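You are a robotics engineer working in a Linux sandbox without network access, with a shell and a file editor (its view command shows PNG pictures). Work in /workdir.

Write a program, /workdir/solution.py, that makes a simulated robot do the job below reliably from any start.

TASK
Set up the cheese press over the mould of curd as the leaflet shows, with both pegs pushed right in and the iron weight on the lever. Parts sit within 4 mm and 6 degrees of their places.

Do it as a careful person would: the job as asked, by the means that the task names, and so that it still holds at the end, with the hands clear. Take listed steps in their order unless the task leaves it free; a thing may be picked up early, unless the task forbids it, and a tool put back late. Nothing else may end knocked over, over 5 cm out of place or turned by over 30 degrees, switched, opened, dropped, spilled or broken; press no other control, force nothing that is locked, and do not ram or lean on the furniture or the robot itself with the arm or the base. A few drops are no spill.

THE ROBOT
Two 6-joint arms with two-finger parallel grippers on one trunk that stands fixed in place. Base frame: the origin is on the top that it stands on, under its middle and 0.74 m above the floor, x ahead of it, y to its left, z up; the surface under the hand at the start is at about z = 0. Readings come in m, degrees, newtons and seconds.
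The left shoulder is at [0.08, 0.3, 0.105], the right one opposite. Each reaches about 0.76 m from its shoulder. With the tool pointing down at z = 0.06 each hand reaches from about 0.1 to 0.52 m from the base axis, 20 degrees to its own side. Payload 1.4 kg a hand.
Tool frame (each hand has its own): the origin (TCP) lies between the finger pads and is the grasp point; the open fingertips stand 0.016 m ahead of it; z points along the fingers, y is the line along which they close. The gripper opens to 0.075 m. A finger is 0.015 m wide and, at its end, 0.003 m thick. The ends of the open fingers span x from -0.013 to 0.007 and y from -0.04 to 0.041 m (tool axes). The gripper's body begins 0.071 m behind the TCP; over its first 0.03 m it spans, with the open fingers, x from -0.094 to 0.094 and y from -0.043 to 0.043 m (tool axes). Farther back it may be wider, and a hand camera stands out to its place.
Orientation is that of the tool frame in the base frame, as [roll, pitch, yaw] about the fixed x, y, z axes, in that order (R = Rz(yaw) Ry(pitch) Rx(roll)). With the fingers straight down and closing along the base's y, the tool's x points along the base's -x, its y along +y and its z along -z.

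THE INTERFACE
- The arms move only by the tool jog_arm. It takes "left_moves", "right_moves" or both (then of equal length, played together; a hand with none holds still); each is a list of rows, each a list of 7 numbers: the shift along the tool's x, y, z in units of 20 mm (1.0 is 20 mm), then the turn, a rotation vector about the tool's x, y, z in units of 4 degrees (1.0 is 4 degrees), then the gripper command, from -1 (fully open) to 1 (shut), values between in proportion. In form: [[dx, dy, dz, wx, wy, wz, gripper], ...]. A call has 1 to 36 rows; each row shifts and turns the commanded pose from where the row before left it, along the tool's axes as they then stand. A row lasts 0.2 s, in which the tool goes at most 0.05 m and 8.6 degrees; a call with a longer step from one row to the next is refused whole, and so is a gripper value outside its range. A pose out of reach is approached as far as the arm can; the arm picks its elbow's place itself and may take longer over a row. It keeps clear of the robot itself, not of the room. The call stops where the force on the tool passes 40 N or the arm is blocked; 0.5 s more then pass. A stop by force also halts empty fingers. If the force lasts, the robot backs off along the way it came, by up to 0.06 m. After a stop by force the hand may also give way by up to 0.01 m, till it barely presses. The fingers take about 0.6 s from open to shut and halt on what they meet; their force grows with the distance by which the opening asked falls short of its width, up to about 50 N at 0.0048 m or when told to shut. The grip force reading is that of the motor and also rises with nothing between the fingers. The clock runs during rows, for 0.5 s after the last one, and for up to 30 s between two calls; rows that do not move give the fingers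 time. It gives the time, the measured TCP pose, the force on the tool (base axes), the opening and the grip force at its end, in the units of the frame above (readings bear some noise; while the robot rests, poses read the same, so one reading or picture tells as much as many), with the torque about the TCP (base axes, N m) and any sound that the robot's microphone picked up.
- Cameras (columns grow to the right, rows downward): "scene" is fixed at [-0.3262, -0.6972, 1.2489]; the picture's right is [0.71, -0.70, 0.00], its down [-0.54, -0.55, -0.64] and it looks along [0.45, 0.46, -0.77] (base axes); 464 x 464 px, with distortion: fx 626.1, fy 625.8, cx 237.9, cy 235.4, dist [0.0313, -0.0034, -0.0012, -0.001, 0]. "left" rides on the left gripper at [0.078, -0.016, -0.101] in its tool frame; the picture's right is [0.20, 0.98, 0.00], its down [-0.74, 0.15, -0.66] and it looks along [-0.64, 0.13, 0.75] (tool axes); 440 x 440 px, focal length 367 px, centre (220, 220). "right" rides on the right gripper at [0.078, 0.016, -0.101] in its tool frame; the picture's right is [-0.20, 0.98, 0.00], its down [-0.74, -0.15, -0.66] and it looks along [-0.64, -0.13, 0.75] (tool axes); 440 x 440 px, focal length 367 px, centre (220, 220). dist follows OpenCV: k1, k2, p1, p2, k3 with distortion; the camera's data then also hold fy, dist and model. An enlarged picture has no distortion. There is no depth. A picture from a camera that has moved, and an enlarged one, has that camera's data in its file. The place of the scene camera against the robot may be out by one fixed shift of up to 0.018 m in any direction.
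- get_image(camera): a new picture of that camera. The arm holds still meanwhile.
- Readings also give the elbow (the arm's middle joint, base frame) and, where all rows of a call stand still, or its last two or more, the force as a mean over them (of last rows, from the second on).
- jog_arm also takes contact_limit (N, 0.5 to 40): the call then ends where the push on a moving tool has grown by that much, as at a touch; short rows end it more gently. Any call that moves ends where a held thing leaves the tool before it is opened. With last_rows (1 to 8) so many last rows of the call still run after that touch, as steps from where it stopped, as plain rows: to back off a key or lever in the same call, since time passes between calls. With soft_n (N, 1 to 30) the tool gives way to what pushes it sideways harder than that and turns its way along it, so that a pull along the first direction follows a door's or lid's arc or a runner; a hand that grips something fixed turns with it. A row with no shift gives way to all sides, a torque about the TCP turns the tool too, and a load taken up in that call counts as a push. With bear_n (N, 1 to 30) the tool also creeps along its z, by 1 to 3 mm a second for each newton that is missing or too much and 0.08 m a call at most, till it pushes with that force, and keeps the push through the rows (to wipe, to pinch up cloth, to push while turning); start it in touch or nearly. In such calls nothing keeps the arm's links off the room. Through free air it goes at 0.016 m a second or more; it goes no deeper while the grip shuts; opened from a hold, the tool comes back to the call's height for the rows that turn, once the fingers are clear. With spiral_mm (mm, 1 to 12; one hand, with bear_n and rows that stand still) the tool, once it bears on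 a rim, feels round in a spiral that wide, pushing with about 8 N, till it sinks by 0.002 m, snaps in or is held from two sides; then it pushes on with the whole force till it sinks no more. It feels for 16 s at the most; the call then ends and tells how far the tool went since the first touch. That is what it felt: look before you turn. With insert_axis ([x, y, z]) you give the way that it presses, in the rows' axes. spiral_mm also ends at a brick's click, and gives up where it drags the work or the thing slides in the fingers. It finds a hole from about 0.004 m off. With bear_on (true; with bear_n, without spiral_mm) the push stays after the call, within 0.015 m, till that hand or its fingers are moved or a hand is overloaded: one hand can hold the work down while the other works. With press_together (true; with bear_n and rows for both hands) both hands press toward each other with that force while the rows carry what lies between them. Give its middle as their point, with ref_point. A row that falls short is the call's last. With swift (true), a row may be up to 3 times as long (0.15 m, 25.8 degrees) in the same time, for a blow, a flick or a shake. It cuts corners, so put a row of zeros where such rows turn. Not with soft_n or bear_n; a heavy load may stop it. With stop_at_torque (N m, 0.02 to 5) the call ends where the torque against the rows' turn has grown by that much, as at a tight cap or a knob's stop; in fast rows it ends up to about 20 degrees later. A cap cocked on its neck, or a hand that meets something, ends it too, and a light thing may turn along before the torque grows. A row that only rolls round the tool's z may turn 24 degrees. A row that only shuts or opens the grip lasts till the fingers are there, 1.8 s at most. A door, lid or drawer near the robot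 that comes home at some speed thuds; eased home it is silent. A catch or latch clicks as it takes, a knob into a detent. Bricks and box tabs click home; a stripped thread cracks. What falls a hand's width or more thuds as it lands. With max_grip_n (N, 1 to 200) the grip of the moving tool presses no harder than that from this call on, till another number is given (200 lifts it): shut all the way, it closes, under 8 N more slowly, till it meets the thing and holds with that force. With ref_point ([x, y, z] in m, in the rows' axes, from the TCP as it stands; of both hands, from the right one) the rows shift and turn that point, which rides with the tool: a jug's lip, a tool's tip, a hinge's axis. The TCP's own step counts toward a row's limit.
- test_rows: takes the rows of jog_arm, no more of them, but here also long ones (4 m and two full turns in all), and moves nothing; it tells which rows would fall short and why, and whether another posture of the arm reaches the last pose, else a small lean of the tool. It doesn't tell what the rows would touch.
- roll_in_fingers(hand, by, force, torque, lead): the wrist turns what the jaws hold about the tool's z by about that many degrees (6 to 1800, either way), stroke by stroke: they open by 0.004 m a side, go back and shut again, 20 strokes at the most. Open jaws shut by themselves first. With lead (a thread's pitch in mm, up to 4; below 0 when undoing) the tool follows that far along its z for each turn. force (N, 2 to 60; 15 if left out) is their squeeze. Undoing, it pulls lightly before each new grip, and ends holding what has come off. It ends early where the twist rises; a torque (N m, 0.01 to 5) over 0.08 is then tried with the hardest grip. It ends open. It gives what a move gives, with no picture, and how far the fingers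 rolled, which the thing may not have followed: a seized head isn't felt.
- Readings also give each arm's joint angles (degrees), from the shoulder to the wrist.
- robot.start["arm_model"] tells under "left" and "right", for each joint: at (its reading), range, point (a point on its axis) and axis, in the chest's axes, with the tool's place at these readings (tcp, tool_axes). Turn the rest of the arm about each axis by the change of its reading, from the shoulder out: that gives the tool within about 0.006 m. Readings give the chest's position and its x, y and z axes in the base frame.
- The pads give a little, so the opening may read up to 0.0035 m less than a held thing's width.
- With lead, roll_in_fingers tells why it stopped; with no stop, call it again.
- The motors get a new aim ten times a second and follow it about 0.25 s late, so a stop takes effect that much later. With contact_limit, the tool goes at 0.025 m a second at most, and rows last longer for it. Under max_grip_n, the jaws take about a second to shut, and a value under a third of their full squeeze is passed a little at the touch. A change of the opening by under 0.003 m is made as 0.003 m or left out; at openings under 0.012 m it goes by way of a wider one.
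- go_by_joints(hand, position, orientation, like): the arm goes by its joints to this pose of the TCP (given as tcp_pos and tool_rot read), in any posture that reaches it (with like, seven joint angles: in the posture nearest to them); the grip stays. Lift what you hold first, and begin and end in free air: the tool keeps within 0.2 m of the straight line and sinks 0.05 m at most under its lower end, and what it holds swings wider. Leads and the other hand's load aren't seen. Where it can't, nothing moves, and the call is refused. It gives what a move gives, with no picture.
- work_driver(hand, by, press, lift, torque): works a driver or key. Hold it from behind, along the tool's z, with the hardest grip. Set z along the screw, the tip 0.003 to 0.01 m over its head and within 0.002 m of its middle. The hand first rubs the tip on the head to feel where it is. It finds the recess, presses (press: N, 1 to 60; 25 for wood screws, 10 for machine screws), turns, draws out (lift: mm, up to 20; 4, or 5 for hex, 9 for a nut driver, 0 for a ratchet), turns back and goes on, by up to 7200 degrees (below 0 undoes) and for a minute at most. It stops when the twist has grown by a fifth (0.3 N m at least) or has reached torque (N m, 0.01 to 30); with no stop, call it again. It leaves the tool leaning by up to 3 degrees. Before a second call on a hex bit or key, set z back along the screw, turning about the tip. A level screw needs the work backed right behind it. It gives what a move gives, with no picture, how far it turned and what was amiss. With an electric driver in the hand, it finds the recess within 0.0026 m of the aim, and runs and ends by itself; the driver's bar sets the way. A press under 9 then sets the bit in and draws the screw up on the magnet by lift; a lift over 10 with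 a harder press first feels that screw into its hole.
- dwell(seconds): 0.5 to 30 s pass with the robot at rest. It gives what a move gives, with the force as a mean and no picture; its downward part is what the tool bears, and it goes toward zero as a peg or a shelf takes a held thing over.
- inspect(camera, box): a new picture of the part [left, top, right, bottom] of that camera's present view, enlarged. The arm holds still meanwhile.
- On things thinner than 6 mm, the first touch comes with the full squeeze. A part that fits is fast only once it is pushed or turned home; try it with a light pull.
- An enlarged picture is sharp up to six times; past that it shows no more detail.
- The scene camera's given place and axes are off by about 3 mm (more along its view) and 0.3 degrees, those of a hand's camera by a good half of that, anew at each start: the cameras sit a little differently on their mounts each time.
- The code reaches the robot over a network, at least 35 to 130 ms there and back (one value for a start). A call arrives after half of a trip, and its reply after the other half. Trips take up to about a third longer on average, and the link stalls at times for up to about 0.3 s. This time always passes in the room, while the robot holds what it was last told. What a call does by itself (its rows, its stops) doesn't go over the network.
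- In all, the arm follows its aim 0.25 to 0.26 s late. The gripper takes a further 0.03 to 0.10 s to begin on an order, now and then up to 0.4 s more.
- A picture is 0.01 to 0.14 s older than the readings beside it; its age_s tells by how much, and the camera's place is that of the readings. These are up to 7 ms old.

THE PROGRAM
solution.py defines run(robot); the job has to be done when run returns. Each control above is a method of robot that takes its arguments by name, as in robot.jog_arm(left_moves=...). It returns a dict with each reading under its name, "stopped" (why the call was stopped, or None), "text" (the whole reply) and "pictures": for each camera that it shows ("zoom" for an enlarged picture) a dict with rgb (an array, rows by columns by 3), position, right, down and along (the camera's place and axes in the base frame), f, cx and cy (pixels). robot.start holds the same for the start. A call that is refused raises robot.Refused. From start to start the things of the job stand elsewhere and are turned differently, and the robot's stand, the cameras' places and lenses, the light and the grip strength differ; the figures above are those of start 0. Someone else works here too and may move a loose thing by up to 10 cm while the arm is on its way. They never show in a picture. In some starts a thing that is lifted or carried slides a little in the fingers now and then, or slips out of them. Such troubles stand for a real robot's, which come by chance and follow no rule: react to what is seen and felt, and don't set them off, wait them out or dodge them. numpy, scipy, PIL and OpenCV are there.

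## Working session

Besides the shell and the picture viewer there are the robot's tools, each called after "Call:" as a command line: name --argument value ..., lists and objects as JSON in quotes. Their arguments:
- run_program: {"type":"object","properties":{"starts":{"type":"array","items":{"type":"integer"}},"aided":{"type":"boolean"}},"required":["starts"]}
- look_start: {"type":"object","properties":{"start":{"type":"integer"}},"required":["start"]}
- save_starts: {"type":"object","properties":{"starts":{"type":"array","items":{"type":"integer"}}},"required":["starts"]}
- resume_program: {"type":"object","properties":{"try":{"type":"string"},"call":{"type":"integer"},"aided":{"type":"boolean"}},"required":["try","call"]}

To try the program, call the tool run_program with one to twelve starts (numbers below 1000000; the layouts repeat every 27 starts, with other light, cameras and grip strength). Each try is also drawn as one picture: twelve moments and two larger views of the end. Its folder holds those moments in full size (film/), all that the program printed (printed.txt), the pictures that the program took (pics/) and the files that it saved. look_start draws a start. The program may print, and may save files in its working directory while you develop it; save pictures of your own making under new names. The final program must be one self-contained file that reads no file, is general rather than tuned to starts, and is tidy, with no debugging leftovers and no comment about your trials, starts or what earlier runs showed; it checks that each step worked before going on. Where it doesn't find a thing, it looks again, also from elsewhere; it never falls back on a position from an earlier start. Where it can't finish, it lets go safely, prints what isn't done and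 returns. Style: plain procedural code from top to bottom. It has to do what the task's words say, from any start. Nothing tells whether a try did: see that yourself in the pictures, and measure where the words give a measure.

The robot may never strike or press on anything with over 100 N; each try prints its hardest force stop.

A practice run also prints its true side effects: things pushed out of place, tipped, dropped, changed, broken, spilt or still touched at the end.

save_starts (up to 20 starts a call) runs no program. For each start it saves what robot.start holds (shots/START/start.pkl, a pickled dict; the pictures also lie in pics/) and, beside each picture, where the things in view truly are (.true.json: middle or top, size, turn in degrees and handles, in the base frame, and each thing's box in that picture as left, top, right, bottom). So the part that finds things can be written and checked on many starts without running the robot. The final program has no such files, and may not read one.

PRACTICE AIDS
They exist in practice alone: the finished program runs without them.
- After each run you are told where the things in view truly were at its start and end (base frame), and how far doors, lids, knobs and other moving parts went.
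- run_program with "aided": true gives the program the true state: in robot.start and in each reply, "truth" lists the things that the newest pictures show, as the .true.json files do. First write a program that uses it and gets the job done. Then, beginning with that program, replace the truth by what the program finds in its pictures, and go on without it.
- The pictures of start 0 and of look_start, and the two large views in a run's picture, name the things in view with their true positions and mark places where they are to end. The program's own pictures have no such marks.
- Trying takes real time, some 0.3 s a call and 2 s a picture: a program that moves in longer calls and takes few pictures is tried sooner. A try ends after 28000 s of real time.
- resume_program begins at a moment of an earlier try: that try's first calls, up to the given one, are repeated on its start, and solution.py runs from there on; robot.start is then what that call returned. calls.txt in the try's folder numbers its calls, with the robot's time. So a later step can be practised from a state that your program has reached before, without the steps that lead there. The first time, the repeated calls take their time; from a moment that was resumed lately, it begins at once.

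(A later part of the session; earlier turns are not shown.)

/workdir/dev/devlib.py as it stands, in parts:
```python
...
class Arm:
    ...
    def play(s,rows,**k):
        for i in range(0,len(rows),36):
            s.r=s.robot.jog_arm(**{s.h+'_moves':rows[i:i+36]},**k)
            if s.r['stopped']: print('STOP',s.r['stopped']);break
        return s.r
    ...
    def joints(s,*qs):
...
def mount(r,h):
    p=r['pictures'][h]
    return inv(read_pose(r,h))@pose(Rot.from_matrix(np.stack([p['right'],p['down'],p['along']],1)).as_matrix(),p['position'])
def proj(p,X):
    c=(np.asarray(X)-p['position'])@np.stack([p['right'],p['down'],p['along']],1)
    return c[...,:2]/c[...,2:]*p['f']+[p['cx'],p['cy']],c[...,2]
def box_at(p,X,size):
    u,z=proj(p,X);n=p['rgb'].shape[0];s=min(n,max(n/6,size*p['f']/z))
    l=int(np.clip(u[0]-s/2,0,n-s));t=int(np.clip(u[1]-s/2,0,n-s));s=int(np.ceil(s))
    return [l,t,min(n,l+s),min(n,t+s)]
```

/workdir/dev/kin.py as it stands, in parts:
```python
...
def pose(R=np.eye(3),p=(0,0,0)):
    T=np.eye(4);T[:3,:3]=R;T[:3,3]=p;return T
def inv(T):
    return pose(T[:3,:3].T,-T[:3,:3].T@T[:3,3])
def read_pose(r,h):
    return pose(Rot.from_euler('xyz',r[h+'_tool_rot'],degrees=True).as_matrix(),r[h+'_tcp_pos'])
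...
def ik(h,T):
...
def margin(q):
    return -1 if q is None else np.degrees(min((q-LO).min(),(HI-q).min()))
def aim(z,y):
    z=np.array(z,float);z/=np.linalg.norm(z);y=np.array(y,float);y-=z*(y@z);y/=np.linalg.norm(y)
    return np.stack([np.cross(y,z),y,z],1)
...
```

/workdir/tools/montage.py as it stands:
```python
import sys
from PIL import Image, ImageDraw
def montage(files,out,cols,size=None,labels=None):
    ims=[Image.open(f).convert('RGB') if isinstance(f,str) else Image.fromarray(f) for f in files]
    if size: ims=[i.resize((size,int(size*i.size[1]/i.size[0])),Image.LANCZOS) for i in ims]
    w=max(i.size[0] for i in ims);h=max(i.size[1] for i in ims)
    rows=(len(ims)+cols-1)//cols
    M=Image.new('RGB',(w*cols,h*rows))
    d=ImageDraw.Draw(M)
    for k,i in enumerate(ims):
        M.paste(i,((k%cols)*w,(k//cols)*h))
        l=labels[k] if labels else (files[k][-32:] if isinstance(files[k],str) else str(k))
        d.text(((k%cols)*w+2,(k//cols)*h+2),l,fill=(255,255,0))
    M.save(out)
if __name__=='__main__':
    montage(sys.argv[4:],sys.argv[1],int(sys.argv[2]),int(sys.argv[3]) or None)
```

Call:
run_program --starts '[9,15,7,21]' --aided true

```text
start 9: the program ran to its end; ended at 1 s after 11 calls; force stops 0; side effects: none; picture: runs/006_start9/film.png
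truly, at the start (base frame, m): cheese press base middle [0.247, -0.208, 0.027], turned -94.0 degrees; whey dish middle [0.289, 0.12, 0.009], turned -115.0 degrees; cheese mould middle [0.397, -0.042, 0.036], turned -24.0 degrees; round follower middle [0.385, 0.304, 0.019], turned -72.0 degrees; drilled post middle [0.658, -0.414, 0.119], turned -16.0 degrees; plain post middle [0.612, -0.571, 0.119], turned -12.0 degrees; guide rail middle [0.266, -0.602, 0.008], turned -174.0 degrees; square ram middle [0.458, -0.6, 0.047], turned -90.0 degrees; press lever middle [0.488, -0.2, 0.038], turned -90.0 degrees; iron weight middle [0.131, 0.158, 0.017], turned 9.0 degrees; long peg middle [0.332, -0.45, 0.03], turned -90.0 degrees; short peg middle [0.311, -0.51, 0.031], turned -90.0 degrees; leaflet middle [0.631, 0.08, 0.133], turned -89.0 degrees
truly, at the end (base frame, m): cheese press base middle [0.247, -0.208, 0.027], turned -94.0 degrees; whey dish middle [0.289, 0.12, 0.009], turned -115.0 degrees; cheese mould middle [0.397, -0.042, 0.036], turned -24.0 degrees; round follower middle [0.385, 0.304, 0.019], turned -72.0 degrees; drilled post middle [0.658, -0.414, 0.119], turned -16.0 degrees; plain post middle [0.612, -0.571, 0.119], turned -12.0 degrees; guide rail middle [0.266, -0.602, 0.008], turned -174.0 degrees; square ram middle [0.458, -0.6, 0.047], turned -90.0 degrees; press lever middle [0.488, -0.2, 0.038], turned -90.0 degrees; iron weight middle [0.131, 0.158, 0.017], turned 9.0 degrees; long peg middle [0.332, -0.45, 0.03], turned -90.0 degrees; short peg middle [0.311, -0.51, 0.031], turned -90.0 degrees; leaflet middle [0.631, 0.08, 0.133], turned -89.0 degrees

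start 15: the program ran to its end; ended at 1 s after 11 calls; force stops 0; side effects: none; picture: runs/006_start15/film.png
truly, at the start (base frame, m): cheese press base middle [0.372, -0.218, 0.027], turned -90.0 degrees; whey dish middle [0.122, -0.104, 0.009], turned -63.0 degrees; cheese mould middle [0.408, 0.018, 0.036], turned 12.0 degrees; round follower middle [0.209, 0.123, 0.019], turned 116.0 degrees; drilled post middle [0.198, -0.378, 0.119], turned 170.0 degrees; plain post middle [0.544, -0.517, 0.119], turned -27.0 degrees; guide rail middle [0.289, -0.688, 0.008], turned 42.0 degrees; square ram middle [0.458, -0.65, 0.047], turned -90.0 degrees; press lever middle [0.488, -0.25, 0.038], turned -90.0 degrees; iron weight middle [0.44, 0.155, 0.017], turned 155.0 degrees; long peg middle [0.332, -0.5, 0.03], turned -90.0 degrees; short peg middle [0.311, -0.56, 0.031], turned -90.0 degrees; leaflet middle [0.646, 0.043, 0.133], turned -84.0 degrees
truly, at the end (base frame, m): cheese press base middle [0.372, -0.218, 0.027], turned -90.0 degrees; whey dish middle [0.122, -0.104, 0.009], turned -63.0 degrees; cheese mould middle [0.408, 0.018, 0.036], turned 12.0 degrees; round follower middle [0.209, 0.123, 0.019], turned 116.0 degrees; drilled post middle [0.198, -0.378, 0.119], turned 170.0 degrees; plain post middle [0.544, -0.517, 0.119], turned -27.0 degrees; guide rail middle [0.289, -0.688, 0.008], turned 42.0 degrees; square ram middle [0.458, -0.65, 0.047], turned -90.0 degrees; press lever middle [0.488, -0.25, 0.038], turned -90.0 degrees; iron weight middle [0.44, 0.155, 0.017], turned 155.0 degrees; long peg middle [0.332, -0.5, 0.03], turned -90.0 degrees; short peg middle [0.311, -0.56, 0.031], turned -90.0 degrees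; leaflet middle [0.646, 0.043, 0.133], turned -84.0 degrees

start 7: the program ran to its end; ended at 2 s after 11 calls; force stops 0; side effects: none; picture: runs/006_start7/film.png
truly, at the start (base frame, m): cheese press base middle [0.244, -0.109, 0.027], turned -6.0 degrees; whey dish middle [0.201, 0.087, 0.009], turned -159.0 degrees; cheese mould middle [0.332, 0.196, 0.036], turned -97.0 degrees; round follower middle [0.262, 0.328, 0.019], turned -98.0 degrees; drilled post middle [0.173, -0.124, 0.061], turned 43.0 degrees; plain post middle [0.555, -0.17, 0.119], turned 38.0 degrees; guide rail middle [0.289, -0.506, 0.008], turned 21.0 degrees; square ram middle [0.458, -0.45, 0.047], turned -90.0 degrees; press lever middle [0.488, -0.05, 0.038], turned -90.0 degrees; iron weight middle [0.228, 0.43, 0.017], turned -59.0 degrees; long peg middle [0.332, -0.3, 0.03], turned -90.0 degrees; short peg middle [0.311, -0.36, 0.031], turned -90.0 degrees; leaflet middle [0.634, 0.14, 0.133], turned -90.0 degrees
truly, at the end (base frame, m): cheese press base middle [0.244, -0.109, 0.027], turned -6.0 degrees; whey dish middle [0.201, 0.087, 0.009], turned -159.0 degrees; cheese mould middle [0.332, 0.196, 0.036], turned -97.0 degrees; round follower middle [0.262, 0.328, 0.019], turned -98.0 degrees; drilled post middle [0.173, -0.124, 0.061], turned 43.0 degrees; plain post middle [0.555, -0.17, 0.119], turned 38.0 degrees; guide rail middle [0.289, -0.506, 0.008], turned 21.0 degrees; square ram middle [0.458, -0.45, 0.047], turned -90.0 degrees; press lever middle [0.488, -0.05, 0.038], turned -90.0 degrees; iron weight middle [0.228, 0.43, 0.017], turned -59.0 degrees; long peg middle [0.332, -0.3, 0.03], turned -90.0 degrees; short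 peg middle [0.311, -0.36, 0.031], turned -90.0 degrees; leaflet middle [0.634, 0.14, 0.133], turned -90.0 degrees

start 21: the program ran to its end; ended at 1 s after 11 calls; force stops 0; side effects: none; picture: runs/006_start21/film.png
truly, at the start (base frame, m): cheese press base middle [0.317, -0.071, 0.027], turned 87.0 degrees; whey dish middle [0.206, 0.261, 0.009], turned 171.0 degrees; cheese mould middle [0.448, 0.195, 0.036], turned -45.0 degrees; round follower middle [0.344, 0.423, 0.019], turned 156.0 degrees; drilled post middle [0.171, -0.467, 0.119], turned -13.0 degrees; plain post middle [0.125, -0.2, 0.119], turned -175.0 degrees; guide rail middle [0.314, -0.55, 0.008], turned -163.0 degrees; square ram middle [0.458, -0.45, 0.047], turned -90.0 degrees; press lever middle [0.556, -0.159, 0.026], turned 83.0 degrees; iron weight middle [0.434, 0.307, 0.017], turned 158.0 degrees; long peg middle [0.332, -0.3, 0.03], turned -90.0 degrees; short peg middle [0.311, -0.36, 0.031], turned -90.0 degrees; leaflet middle [0.641, 0.238, 0.133], turned -94.0 degrees
truly, at the end (base frame, m): cheese press base middle [0.317, -0.071, 0.027], turned 87.0 degrees; whey dish middle [0.206, 0.261, 0.009], turned 171.0 degrees; cheese mould middle [0.448, 0.195, 0.036], turned -45.0 degrees; round follower middle [0.344, 0.423, 0.019], turned 156.0 degrees; drilled post middle [0.171, -0.467, 0.119], turned -13.0 degrees; plain post middle [0.125, -0.2, 0.119], turned -175.0 degrees; guide rail middle [0.314, -0.55, 0.008], turned -163.0 degrees; square ram middle [0.458, -0.45, 0.047], turned -90.0 degrees; press lever middle [0.556, -0.159, 0.026], turned 83.0 degrees; iron weight middle [0.434, 0.307, 0.017], turned 158.0 degrees;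 long peg middle [0.332, -0.3, 0.03], turned -90.0 degrees; short peg middle [0.311, -0.36, 0.031], turned -90.0 degrees; leaflet middle [0.641, 0.238, 0.133], turned -94.0 degrees
```

```bash
cd /workdir; python3 tools/montage.py v/a.png 4 0 runs/006_start15/pics/00[1-9]_zoom.png runs/006_start9/pics/00[1-5]_zoom.png runs/006_start7/pics/002_zoom.png runs/006_start21/pics/005_zoom.png
```

```text
(no output)
```

View /workdir/v/a.png

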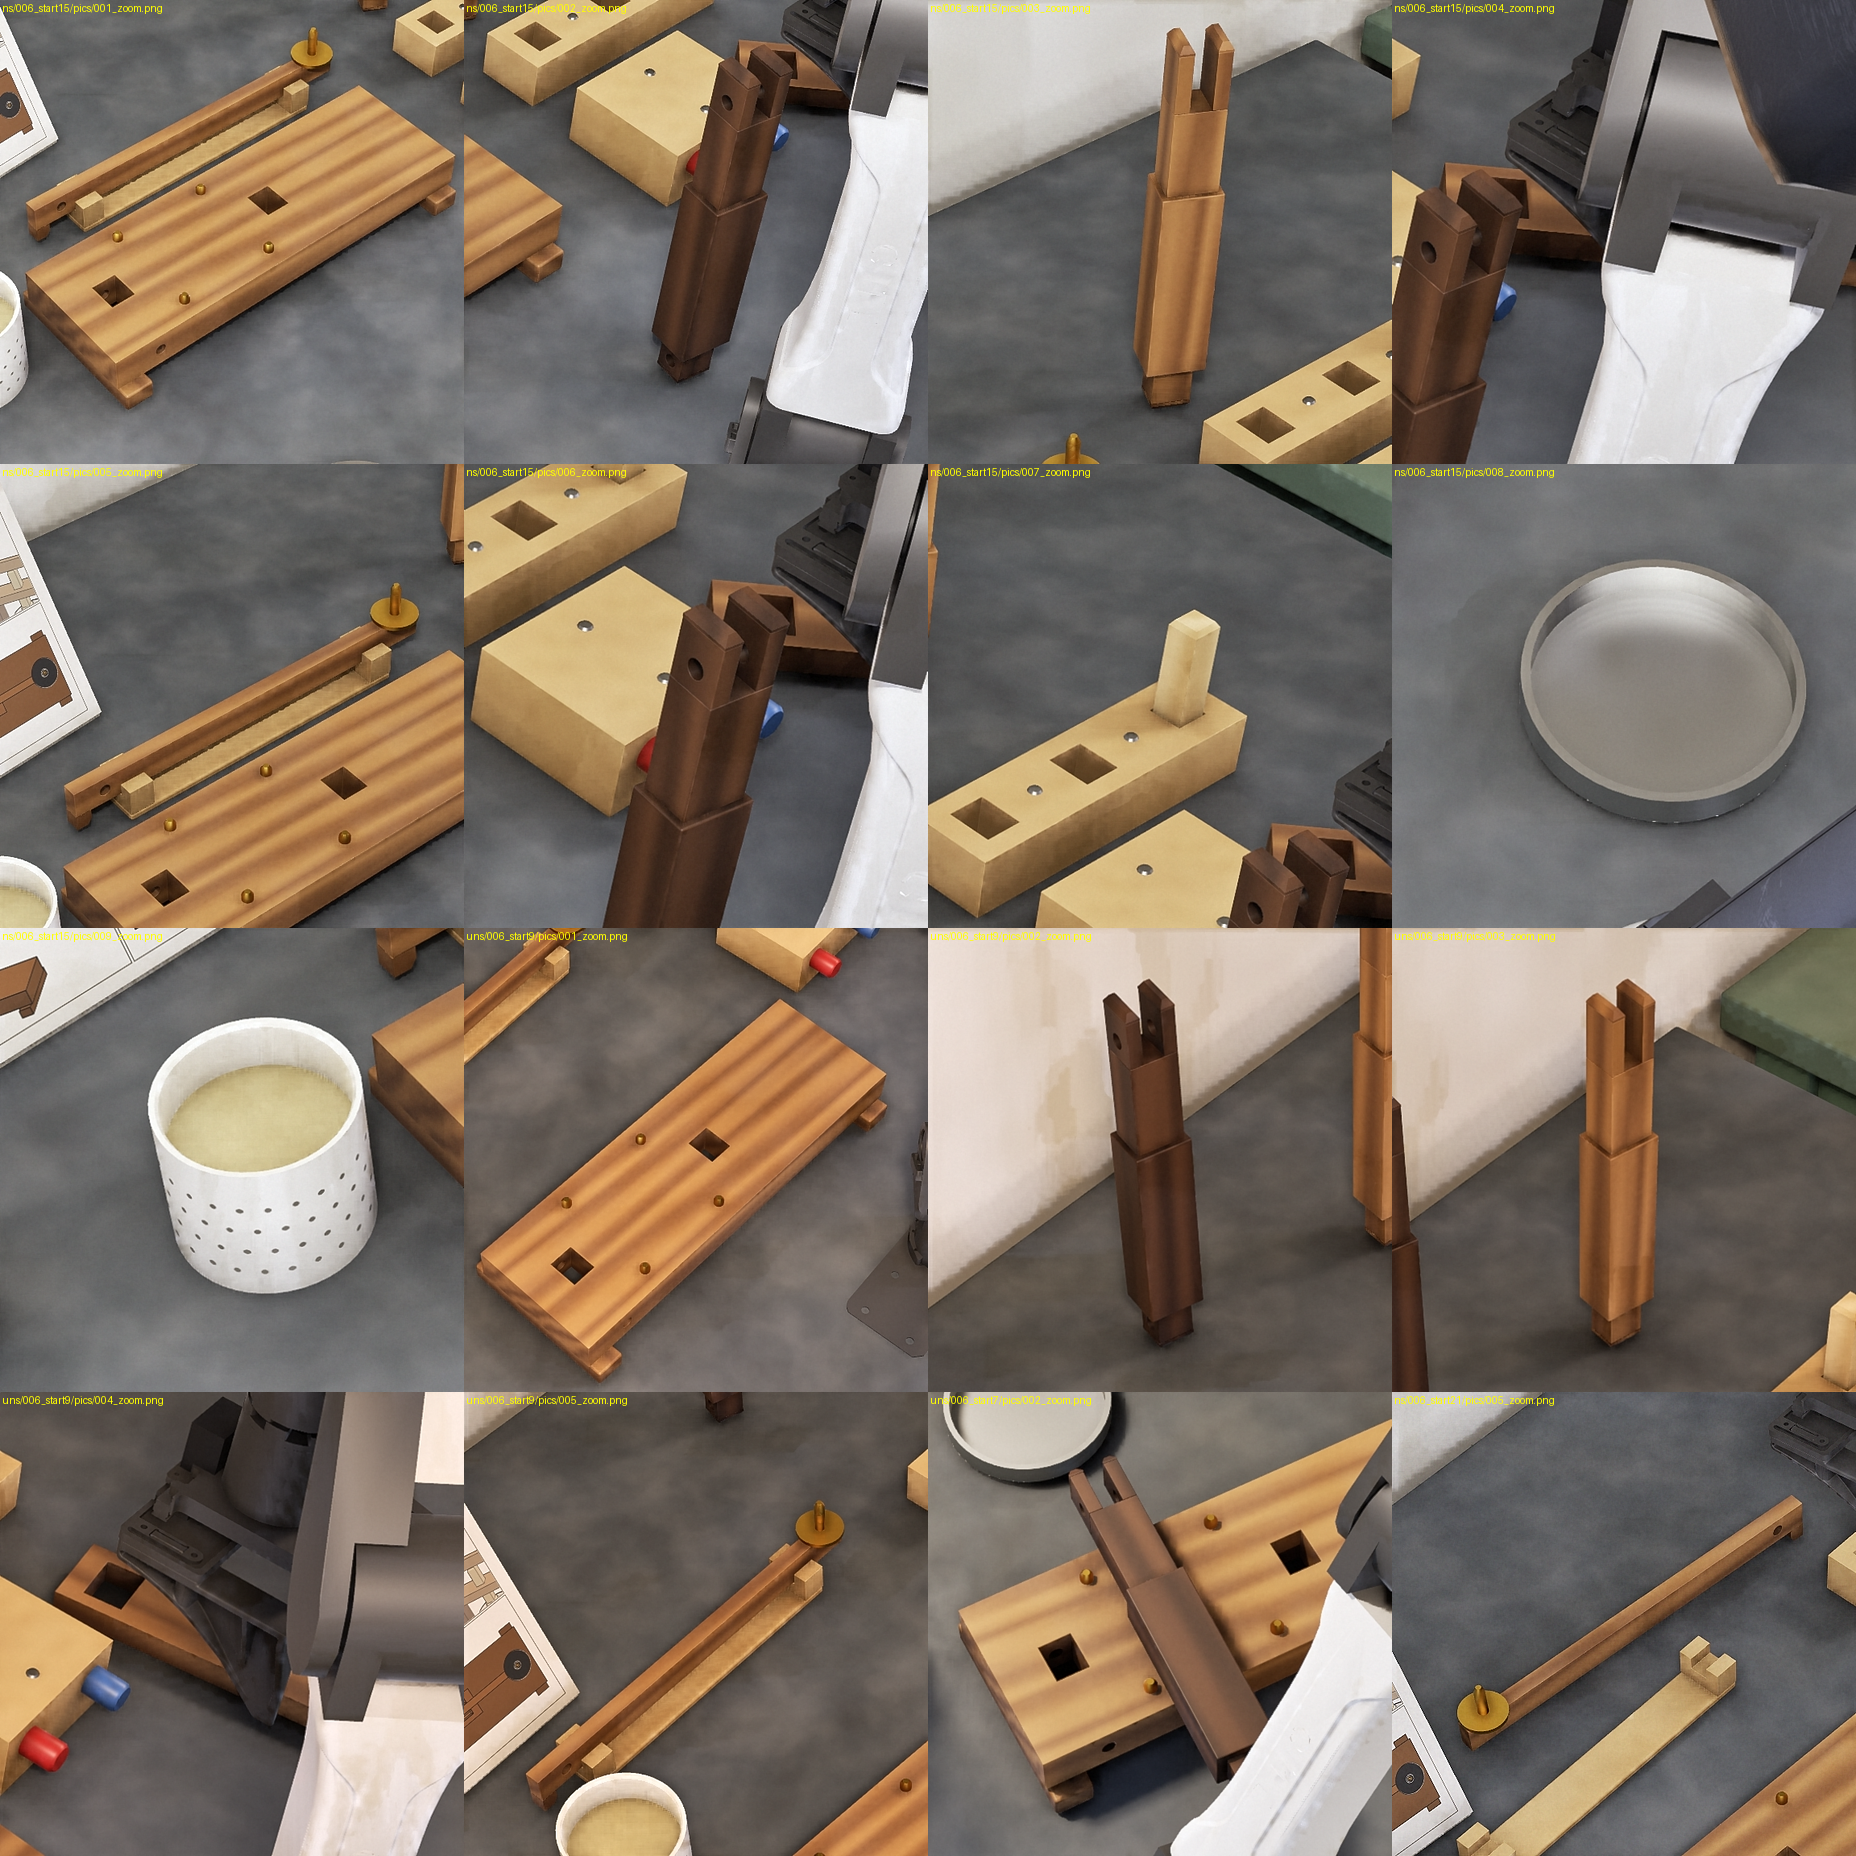

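```bash
cd /workdir
cat > solution.py <<'E'
import sys
sys.path.insert(0,'/workdir/dev')
from devlib import *
def run(robot):
    L=Arm(robot,'left');R=Arm(robot,'right');p=robot.start['pictures']['scene']
    M=mount(robot.start,'right');out=[]
    def shot(cam,X,size,pp):
        r=robot.inspect(camera=cam,box=box_at(pp,X,size));out.append((cam,r['pictures']['zoom'],L.r,R.r))
    shot('scene',(0.2,0.3,0.2),0.55,p);shot('scene',(0,0,0.4),0.9,p)
    L.joints(np.radians([0,5,75,80,90,0]),np.radians([25,10,80,80,90,0]))
    print(L.cmd)
    # right camera looks at the left hand from the side
    X=(L.cmd@[0,0,-0.09,1])[:3];best=None
    rng=np.random.default_rng(0)
    for i in range(20000):
        d=np.array([0,1,0])+rng.normal(0,.25,3);d/=np.linalg.norm(d)
        C=pose(aim(d,rng.normal(0,1,3)),X-d*0.42);T=C@inv(M);q=ik('right',T)
        if margin(q)>8 and T[2,3]>0.17:
            c=np.linalg.norm(d-[0,1,0])+0.2*abs(q[5])
            if best is None or c<best[0]: best=(c,q)
    print(best)
    R.joints(np.radians([10,5,75,80,90,0]),best[1])
    for roll,g in ((25,-1),(-20,-1),(-65,-1),(-110,-1),(70,1),(115,1),(25,1),(-65,1)):
        L.g=g;L.joints(np.radians([25,10,80,80,90,roll]));L.play([[0,0,0,0,0,0,g]]*3)
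        pp=robot.get_image(camera='right')['pictures']['right']
        shot('right',(L.cmd@[-0.02,0,-0.11,1])[:3],0.32,pp)
        shot('scene',(L.cmd@[-0.02,0,-0.11,1])[:3],0.32,p)
    for g in (1,.75,.5,.25,0,-.25,-.5,-1):
        r=L.play([[0,0,0,0,0,0,g]]*3);print(g,r['left_grip_width'],r['left_grip_force'])
        robot.get_image(camera='left')
    pickle.dump(out,open('hand.pkl','wb'))
E
```

```text
(no output)
```

Call:
run_program --starts '[9]'

```text
start 9: the program ran to its end; ended at 60 s after 60 calls; force stops 0; side effects: none; picture: runs/007_start9/film.png
truly, at the start (base frame, m): cheese press base middle [0.247, -0.208, 0.027], turned -94.0 degrees; whey dish middle [0.289, 0.12, 0.009], turned -115.0 degrees; cheese mould middle [0.397, -0.042, 0.036], turned -24.0 degrees; round follower middle [0.385, 0.304, 0.019], turned -72.0 degrees; drilled post middle [0.658, -0.414, 0.119], turned -16.0 degrees; plain post middle [0.612, -0.571, 0.119], turned -12.0 degrees; guide rail middle [0.266, -0.602, 0.008], turned -174.0 degrees; square ram middle [0.458, -0.6, 0.047], turned -90.0 degrees; press lever middle [0.488, -0.2, 0.038], turned -90.0 degrees; iron weight middle [0.131, 0.158, 0.017], turned 9.0 degrees; long peg middle [0.332, -0.45, 0.03], turned -90.0 degrees; short peg middle [0.311, -0.51, 0.031], turned -90.0 degrees; leaflet middle [0.631, 0.08, 0.133], turned -89.0 degrees
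truly, at the end (base frame, m): cheese press base middle [0.247, -0.208, 0.027], turned -94.0 degrees; whey dish middle [0.289, 0.12, 0.009], turned -115.0 degrees; cheese mould middle [0.397, -0.042, 0.036], turned -24.0 degrees; round follower middle [0.385, 0.304, 0.019], turned -72.0 degrees; drilled post middle [0.658, -0.414, 0.119], turned -16.0 degrees; plain post middle [0.612, -0.571, 0.119], turned -12.0 degrees; guide rail middle [0.266, -0.602, 0.008], turned -174.0 degrees; press lever middle [0.488, -0.2, 0.038], turned -90.0 degrees; iron weight middle [0.131, 0.158, 0.017], turned 9.0 degrees; long peg middle [0.332, -0.45, 0.03], turned -90.0 degrees; short peg middle [0.311, -0.51, 0.031], turned -90.0 degrees; leaflet middle [0.631, 0.08, 0.133], turned -89.0 degrees
[[-0.89  0.42  0.16  0.34]
 [ 0.42  0.91 -0.07  0.17]
 [-0.17  0.   -0.98  0.18]
 [ 0.    0.    0.    1.  ]]
(np.float64(0.26941702983735627), array([ 0.39, -0.29,  1.73,  1.02,  0.91, -1.3 ]))
1 0.0 40.0
0.75 0.0101 0.0
0.5 0.019 0.1
0.25 0.028 0.0
0 0.037 0.0
-0.25 0.047 0.0
-0.5 0.056 0.0
-1 0.075 0.1
```

```bash
cd /workdir; cat > /tmp/t.py <<'E'
import sys;sys.path.insert(0,'/workdir/dev');sys.path.insert(0,'/workdir/tools')
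from devlib import *
from montage import montage
import cv2
out=pickle.load(open('runs/007_start9/hand.pkl','rb'))
ims=[]
for k in (0,1,2,4,6,8,10,12,3,5,7,9):
    cam,p,rl,rr=out[k]
    im=np.ascontiguousarray((255*(p['rgb']/255.)**0.6).astype(np.uint8))
    T=read_pose(rl,'left')
    if k>1:
        for a in (0,1):
            for z in np.arange(-.24,.021,.02):
                for x in np.arange(-.12,.121,.02):
                    if (a==0)!=(k in(2,12,3)): continue
                    P=[0,0,z,1];P[a]=x
                    u,_=proj(p,(T@P)[:3]);cv2.circle(im,tuple(np.round(u).astype(int)),1 if abs(x)>1e-6 and abs(z)>1e-6 else 2,(255,0,0) if a==0 else (0,255,0),-1)
    ims.append(im)
montage(ims,'v/a.png',4)
E
python3 /tmp/t.py; ls runs/007_start9/pics/*left.png
```

```text
runs/007_start9/pics/000_left.png
runs/007_start9/pics/053_left.png
runs/007_start9/pics/055_left.png
runs/007_start9/pics/057_left.png
runs/007_start9/pics/060_left.png
runs/007_start9/pics/062_left.png
runs/007_start9/pics/064_left.png
runs/007_start9/pics/066_left.png
runs/007_start9/pics/069_left.png
```

View /workdir/v/a.png

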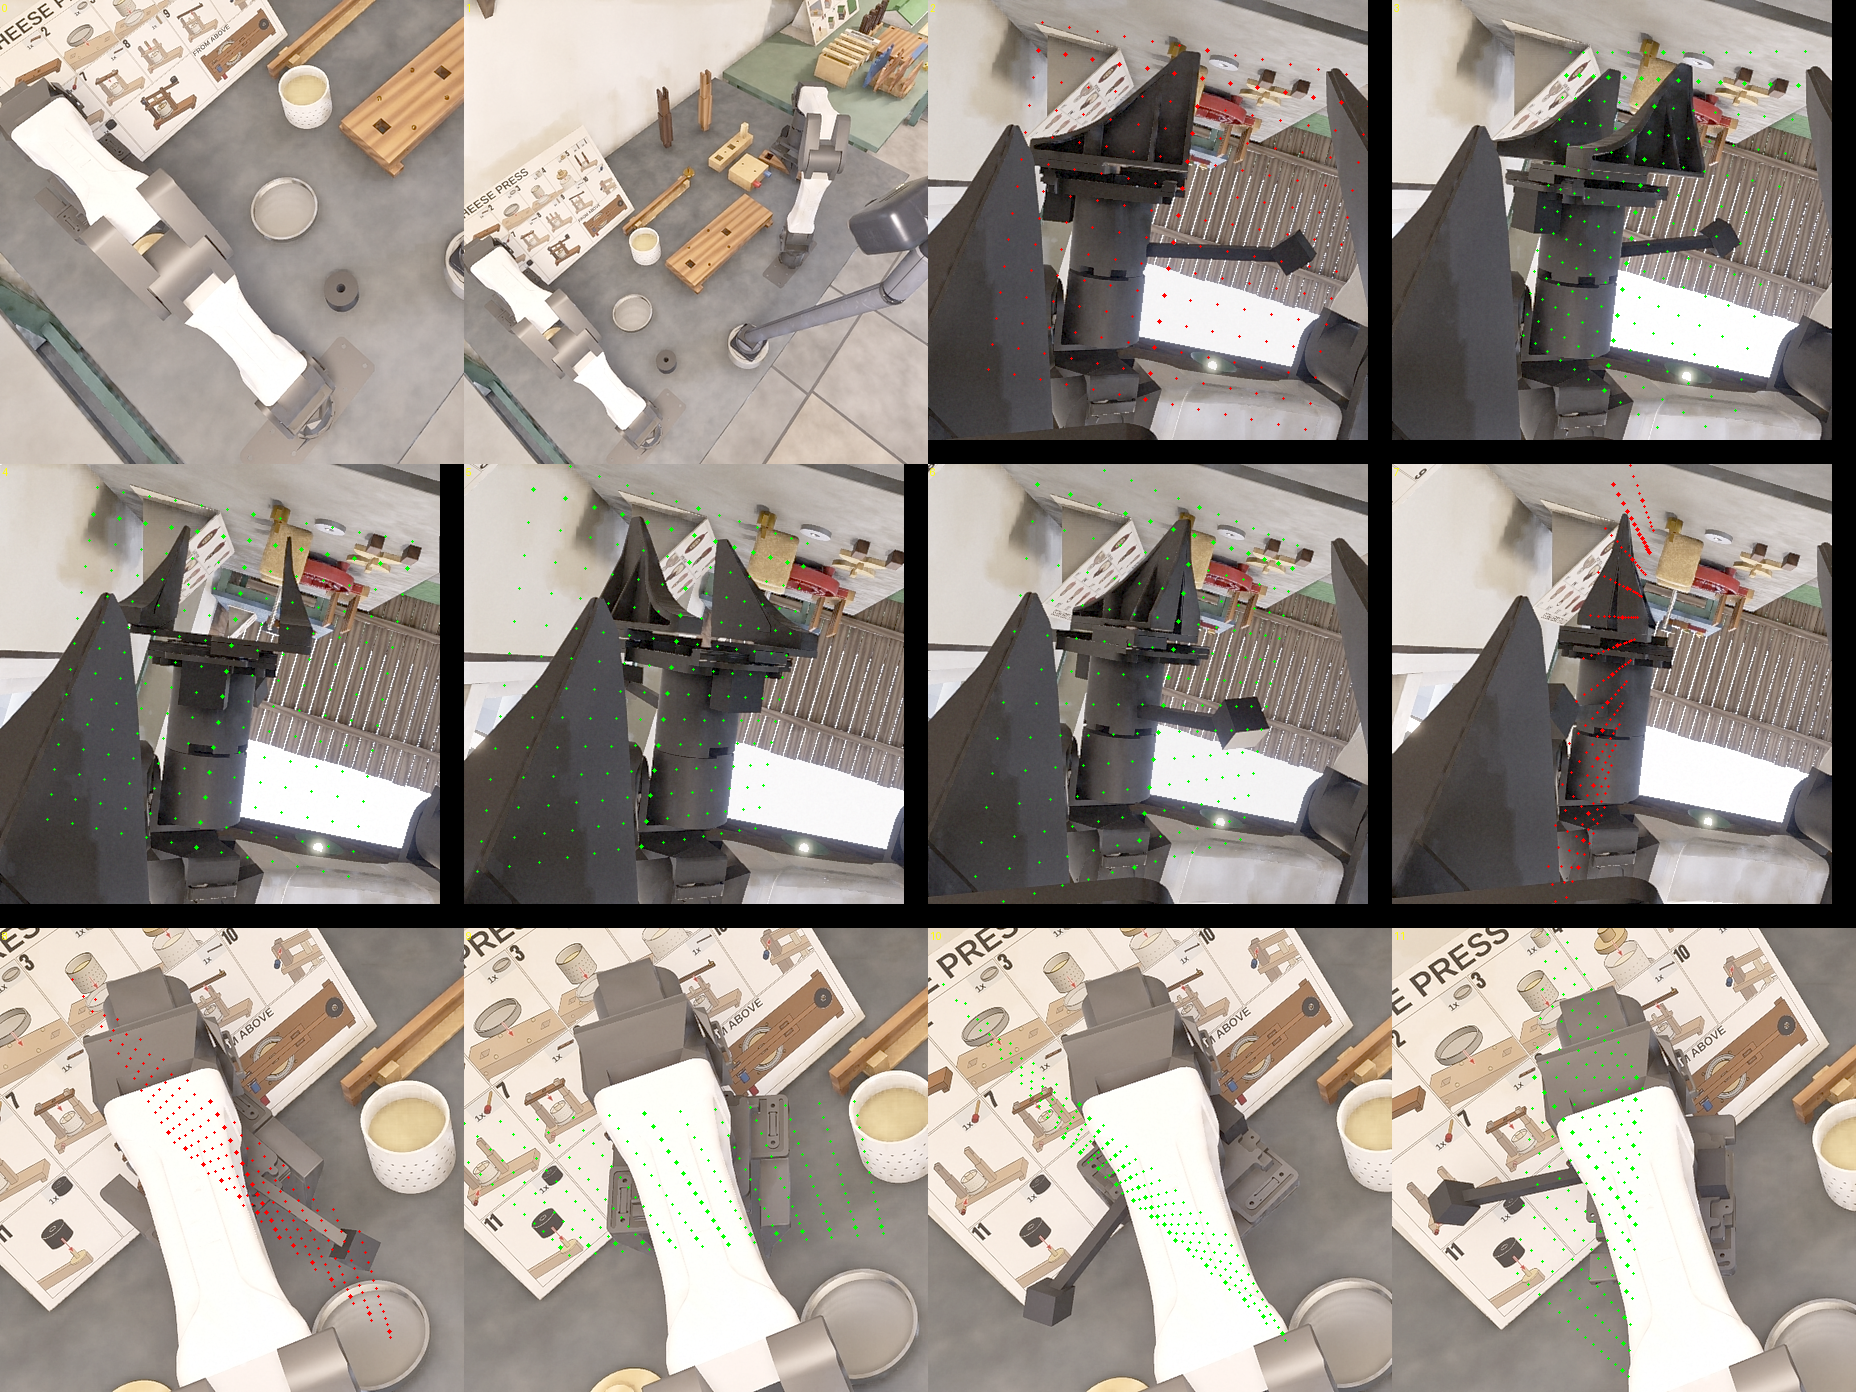

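```bash
cd /workdir; cat > /tmp/t.py <<'E'
import sys;sys.path.insert(0,'/workdir/dev');sys.path.insert(0,'/workdir/tools')
from devlib import *
from montage import montage
import cv2
from PIL import Image
out=pickle.load(open('runs/007_start9/hand.pkl','rb'))
ims=[]
for k in (2,6,16):
    cam,p,rl,rr=out[k]
    im=np.ascontiguousarray((255*np.clip(p['rgb']/110.,0,1)**0.7).astype(np.uint8))
    ims.append(cv2.resize(im[30:330,90:390],(600,600),interpolation=cv2.INTER_CUBIC))
    X=read_pose(rl,'left')[:3,3];print(p['f'],proj(p,X),inv(read_pose(rl,'left'))@np.r_[p['position'],1],p['cx'],p['cy'])
for n in ('053','057','069'):
    im=np.array(Image.open(f'runs/007_start9/pics/{n}_left.png').convert('RGB'))
    ims.append(cv2.resize((255*(im/255.)**0.6).astype(np.uint8),(600,600)))
montage(ims,'v/a.png',3)
E
python3 /tmp/t.py
```

```text
557.3 (array([273.92,  77.88]), array(0.4)) [ 0.   -0.4  -0.05  1.  ] 239.7 185.1
589.9 (array([248.7 ,  76.33]), array(0.44)) [-0.45 -0.05 -0.05  1.  ] 271.4 192.7
589.9 (array([251.1 ,  73.17]), array(0.44)) [-0.45 -0.05 -0.06  1.  ] 273.0 192.7
```

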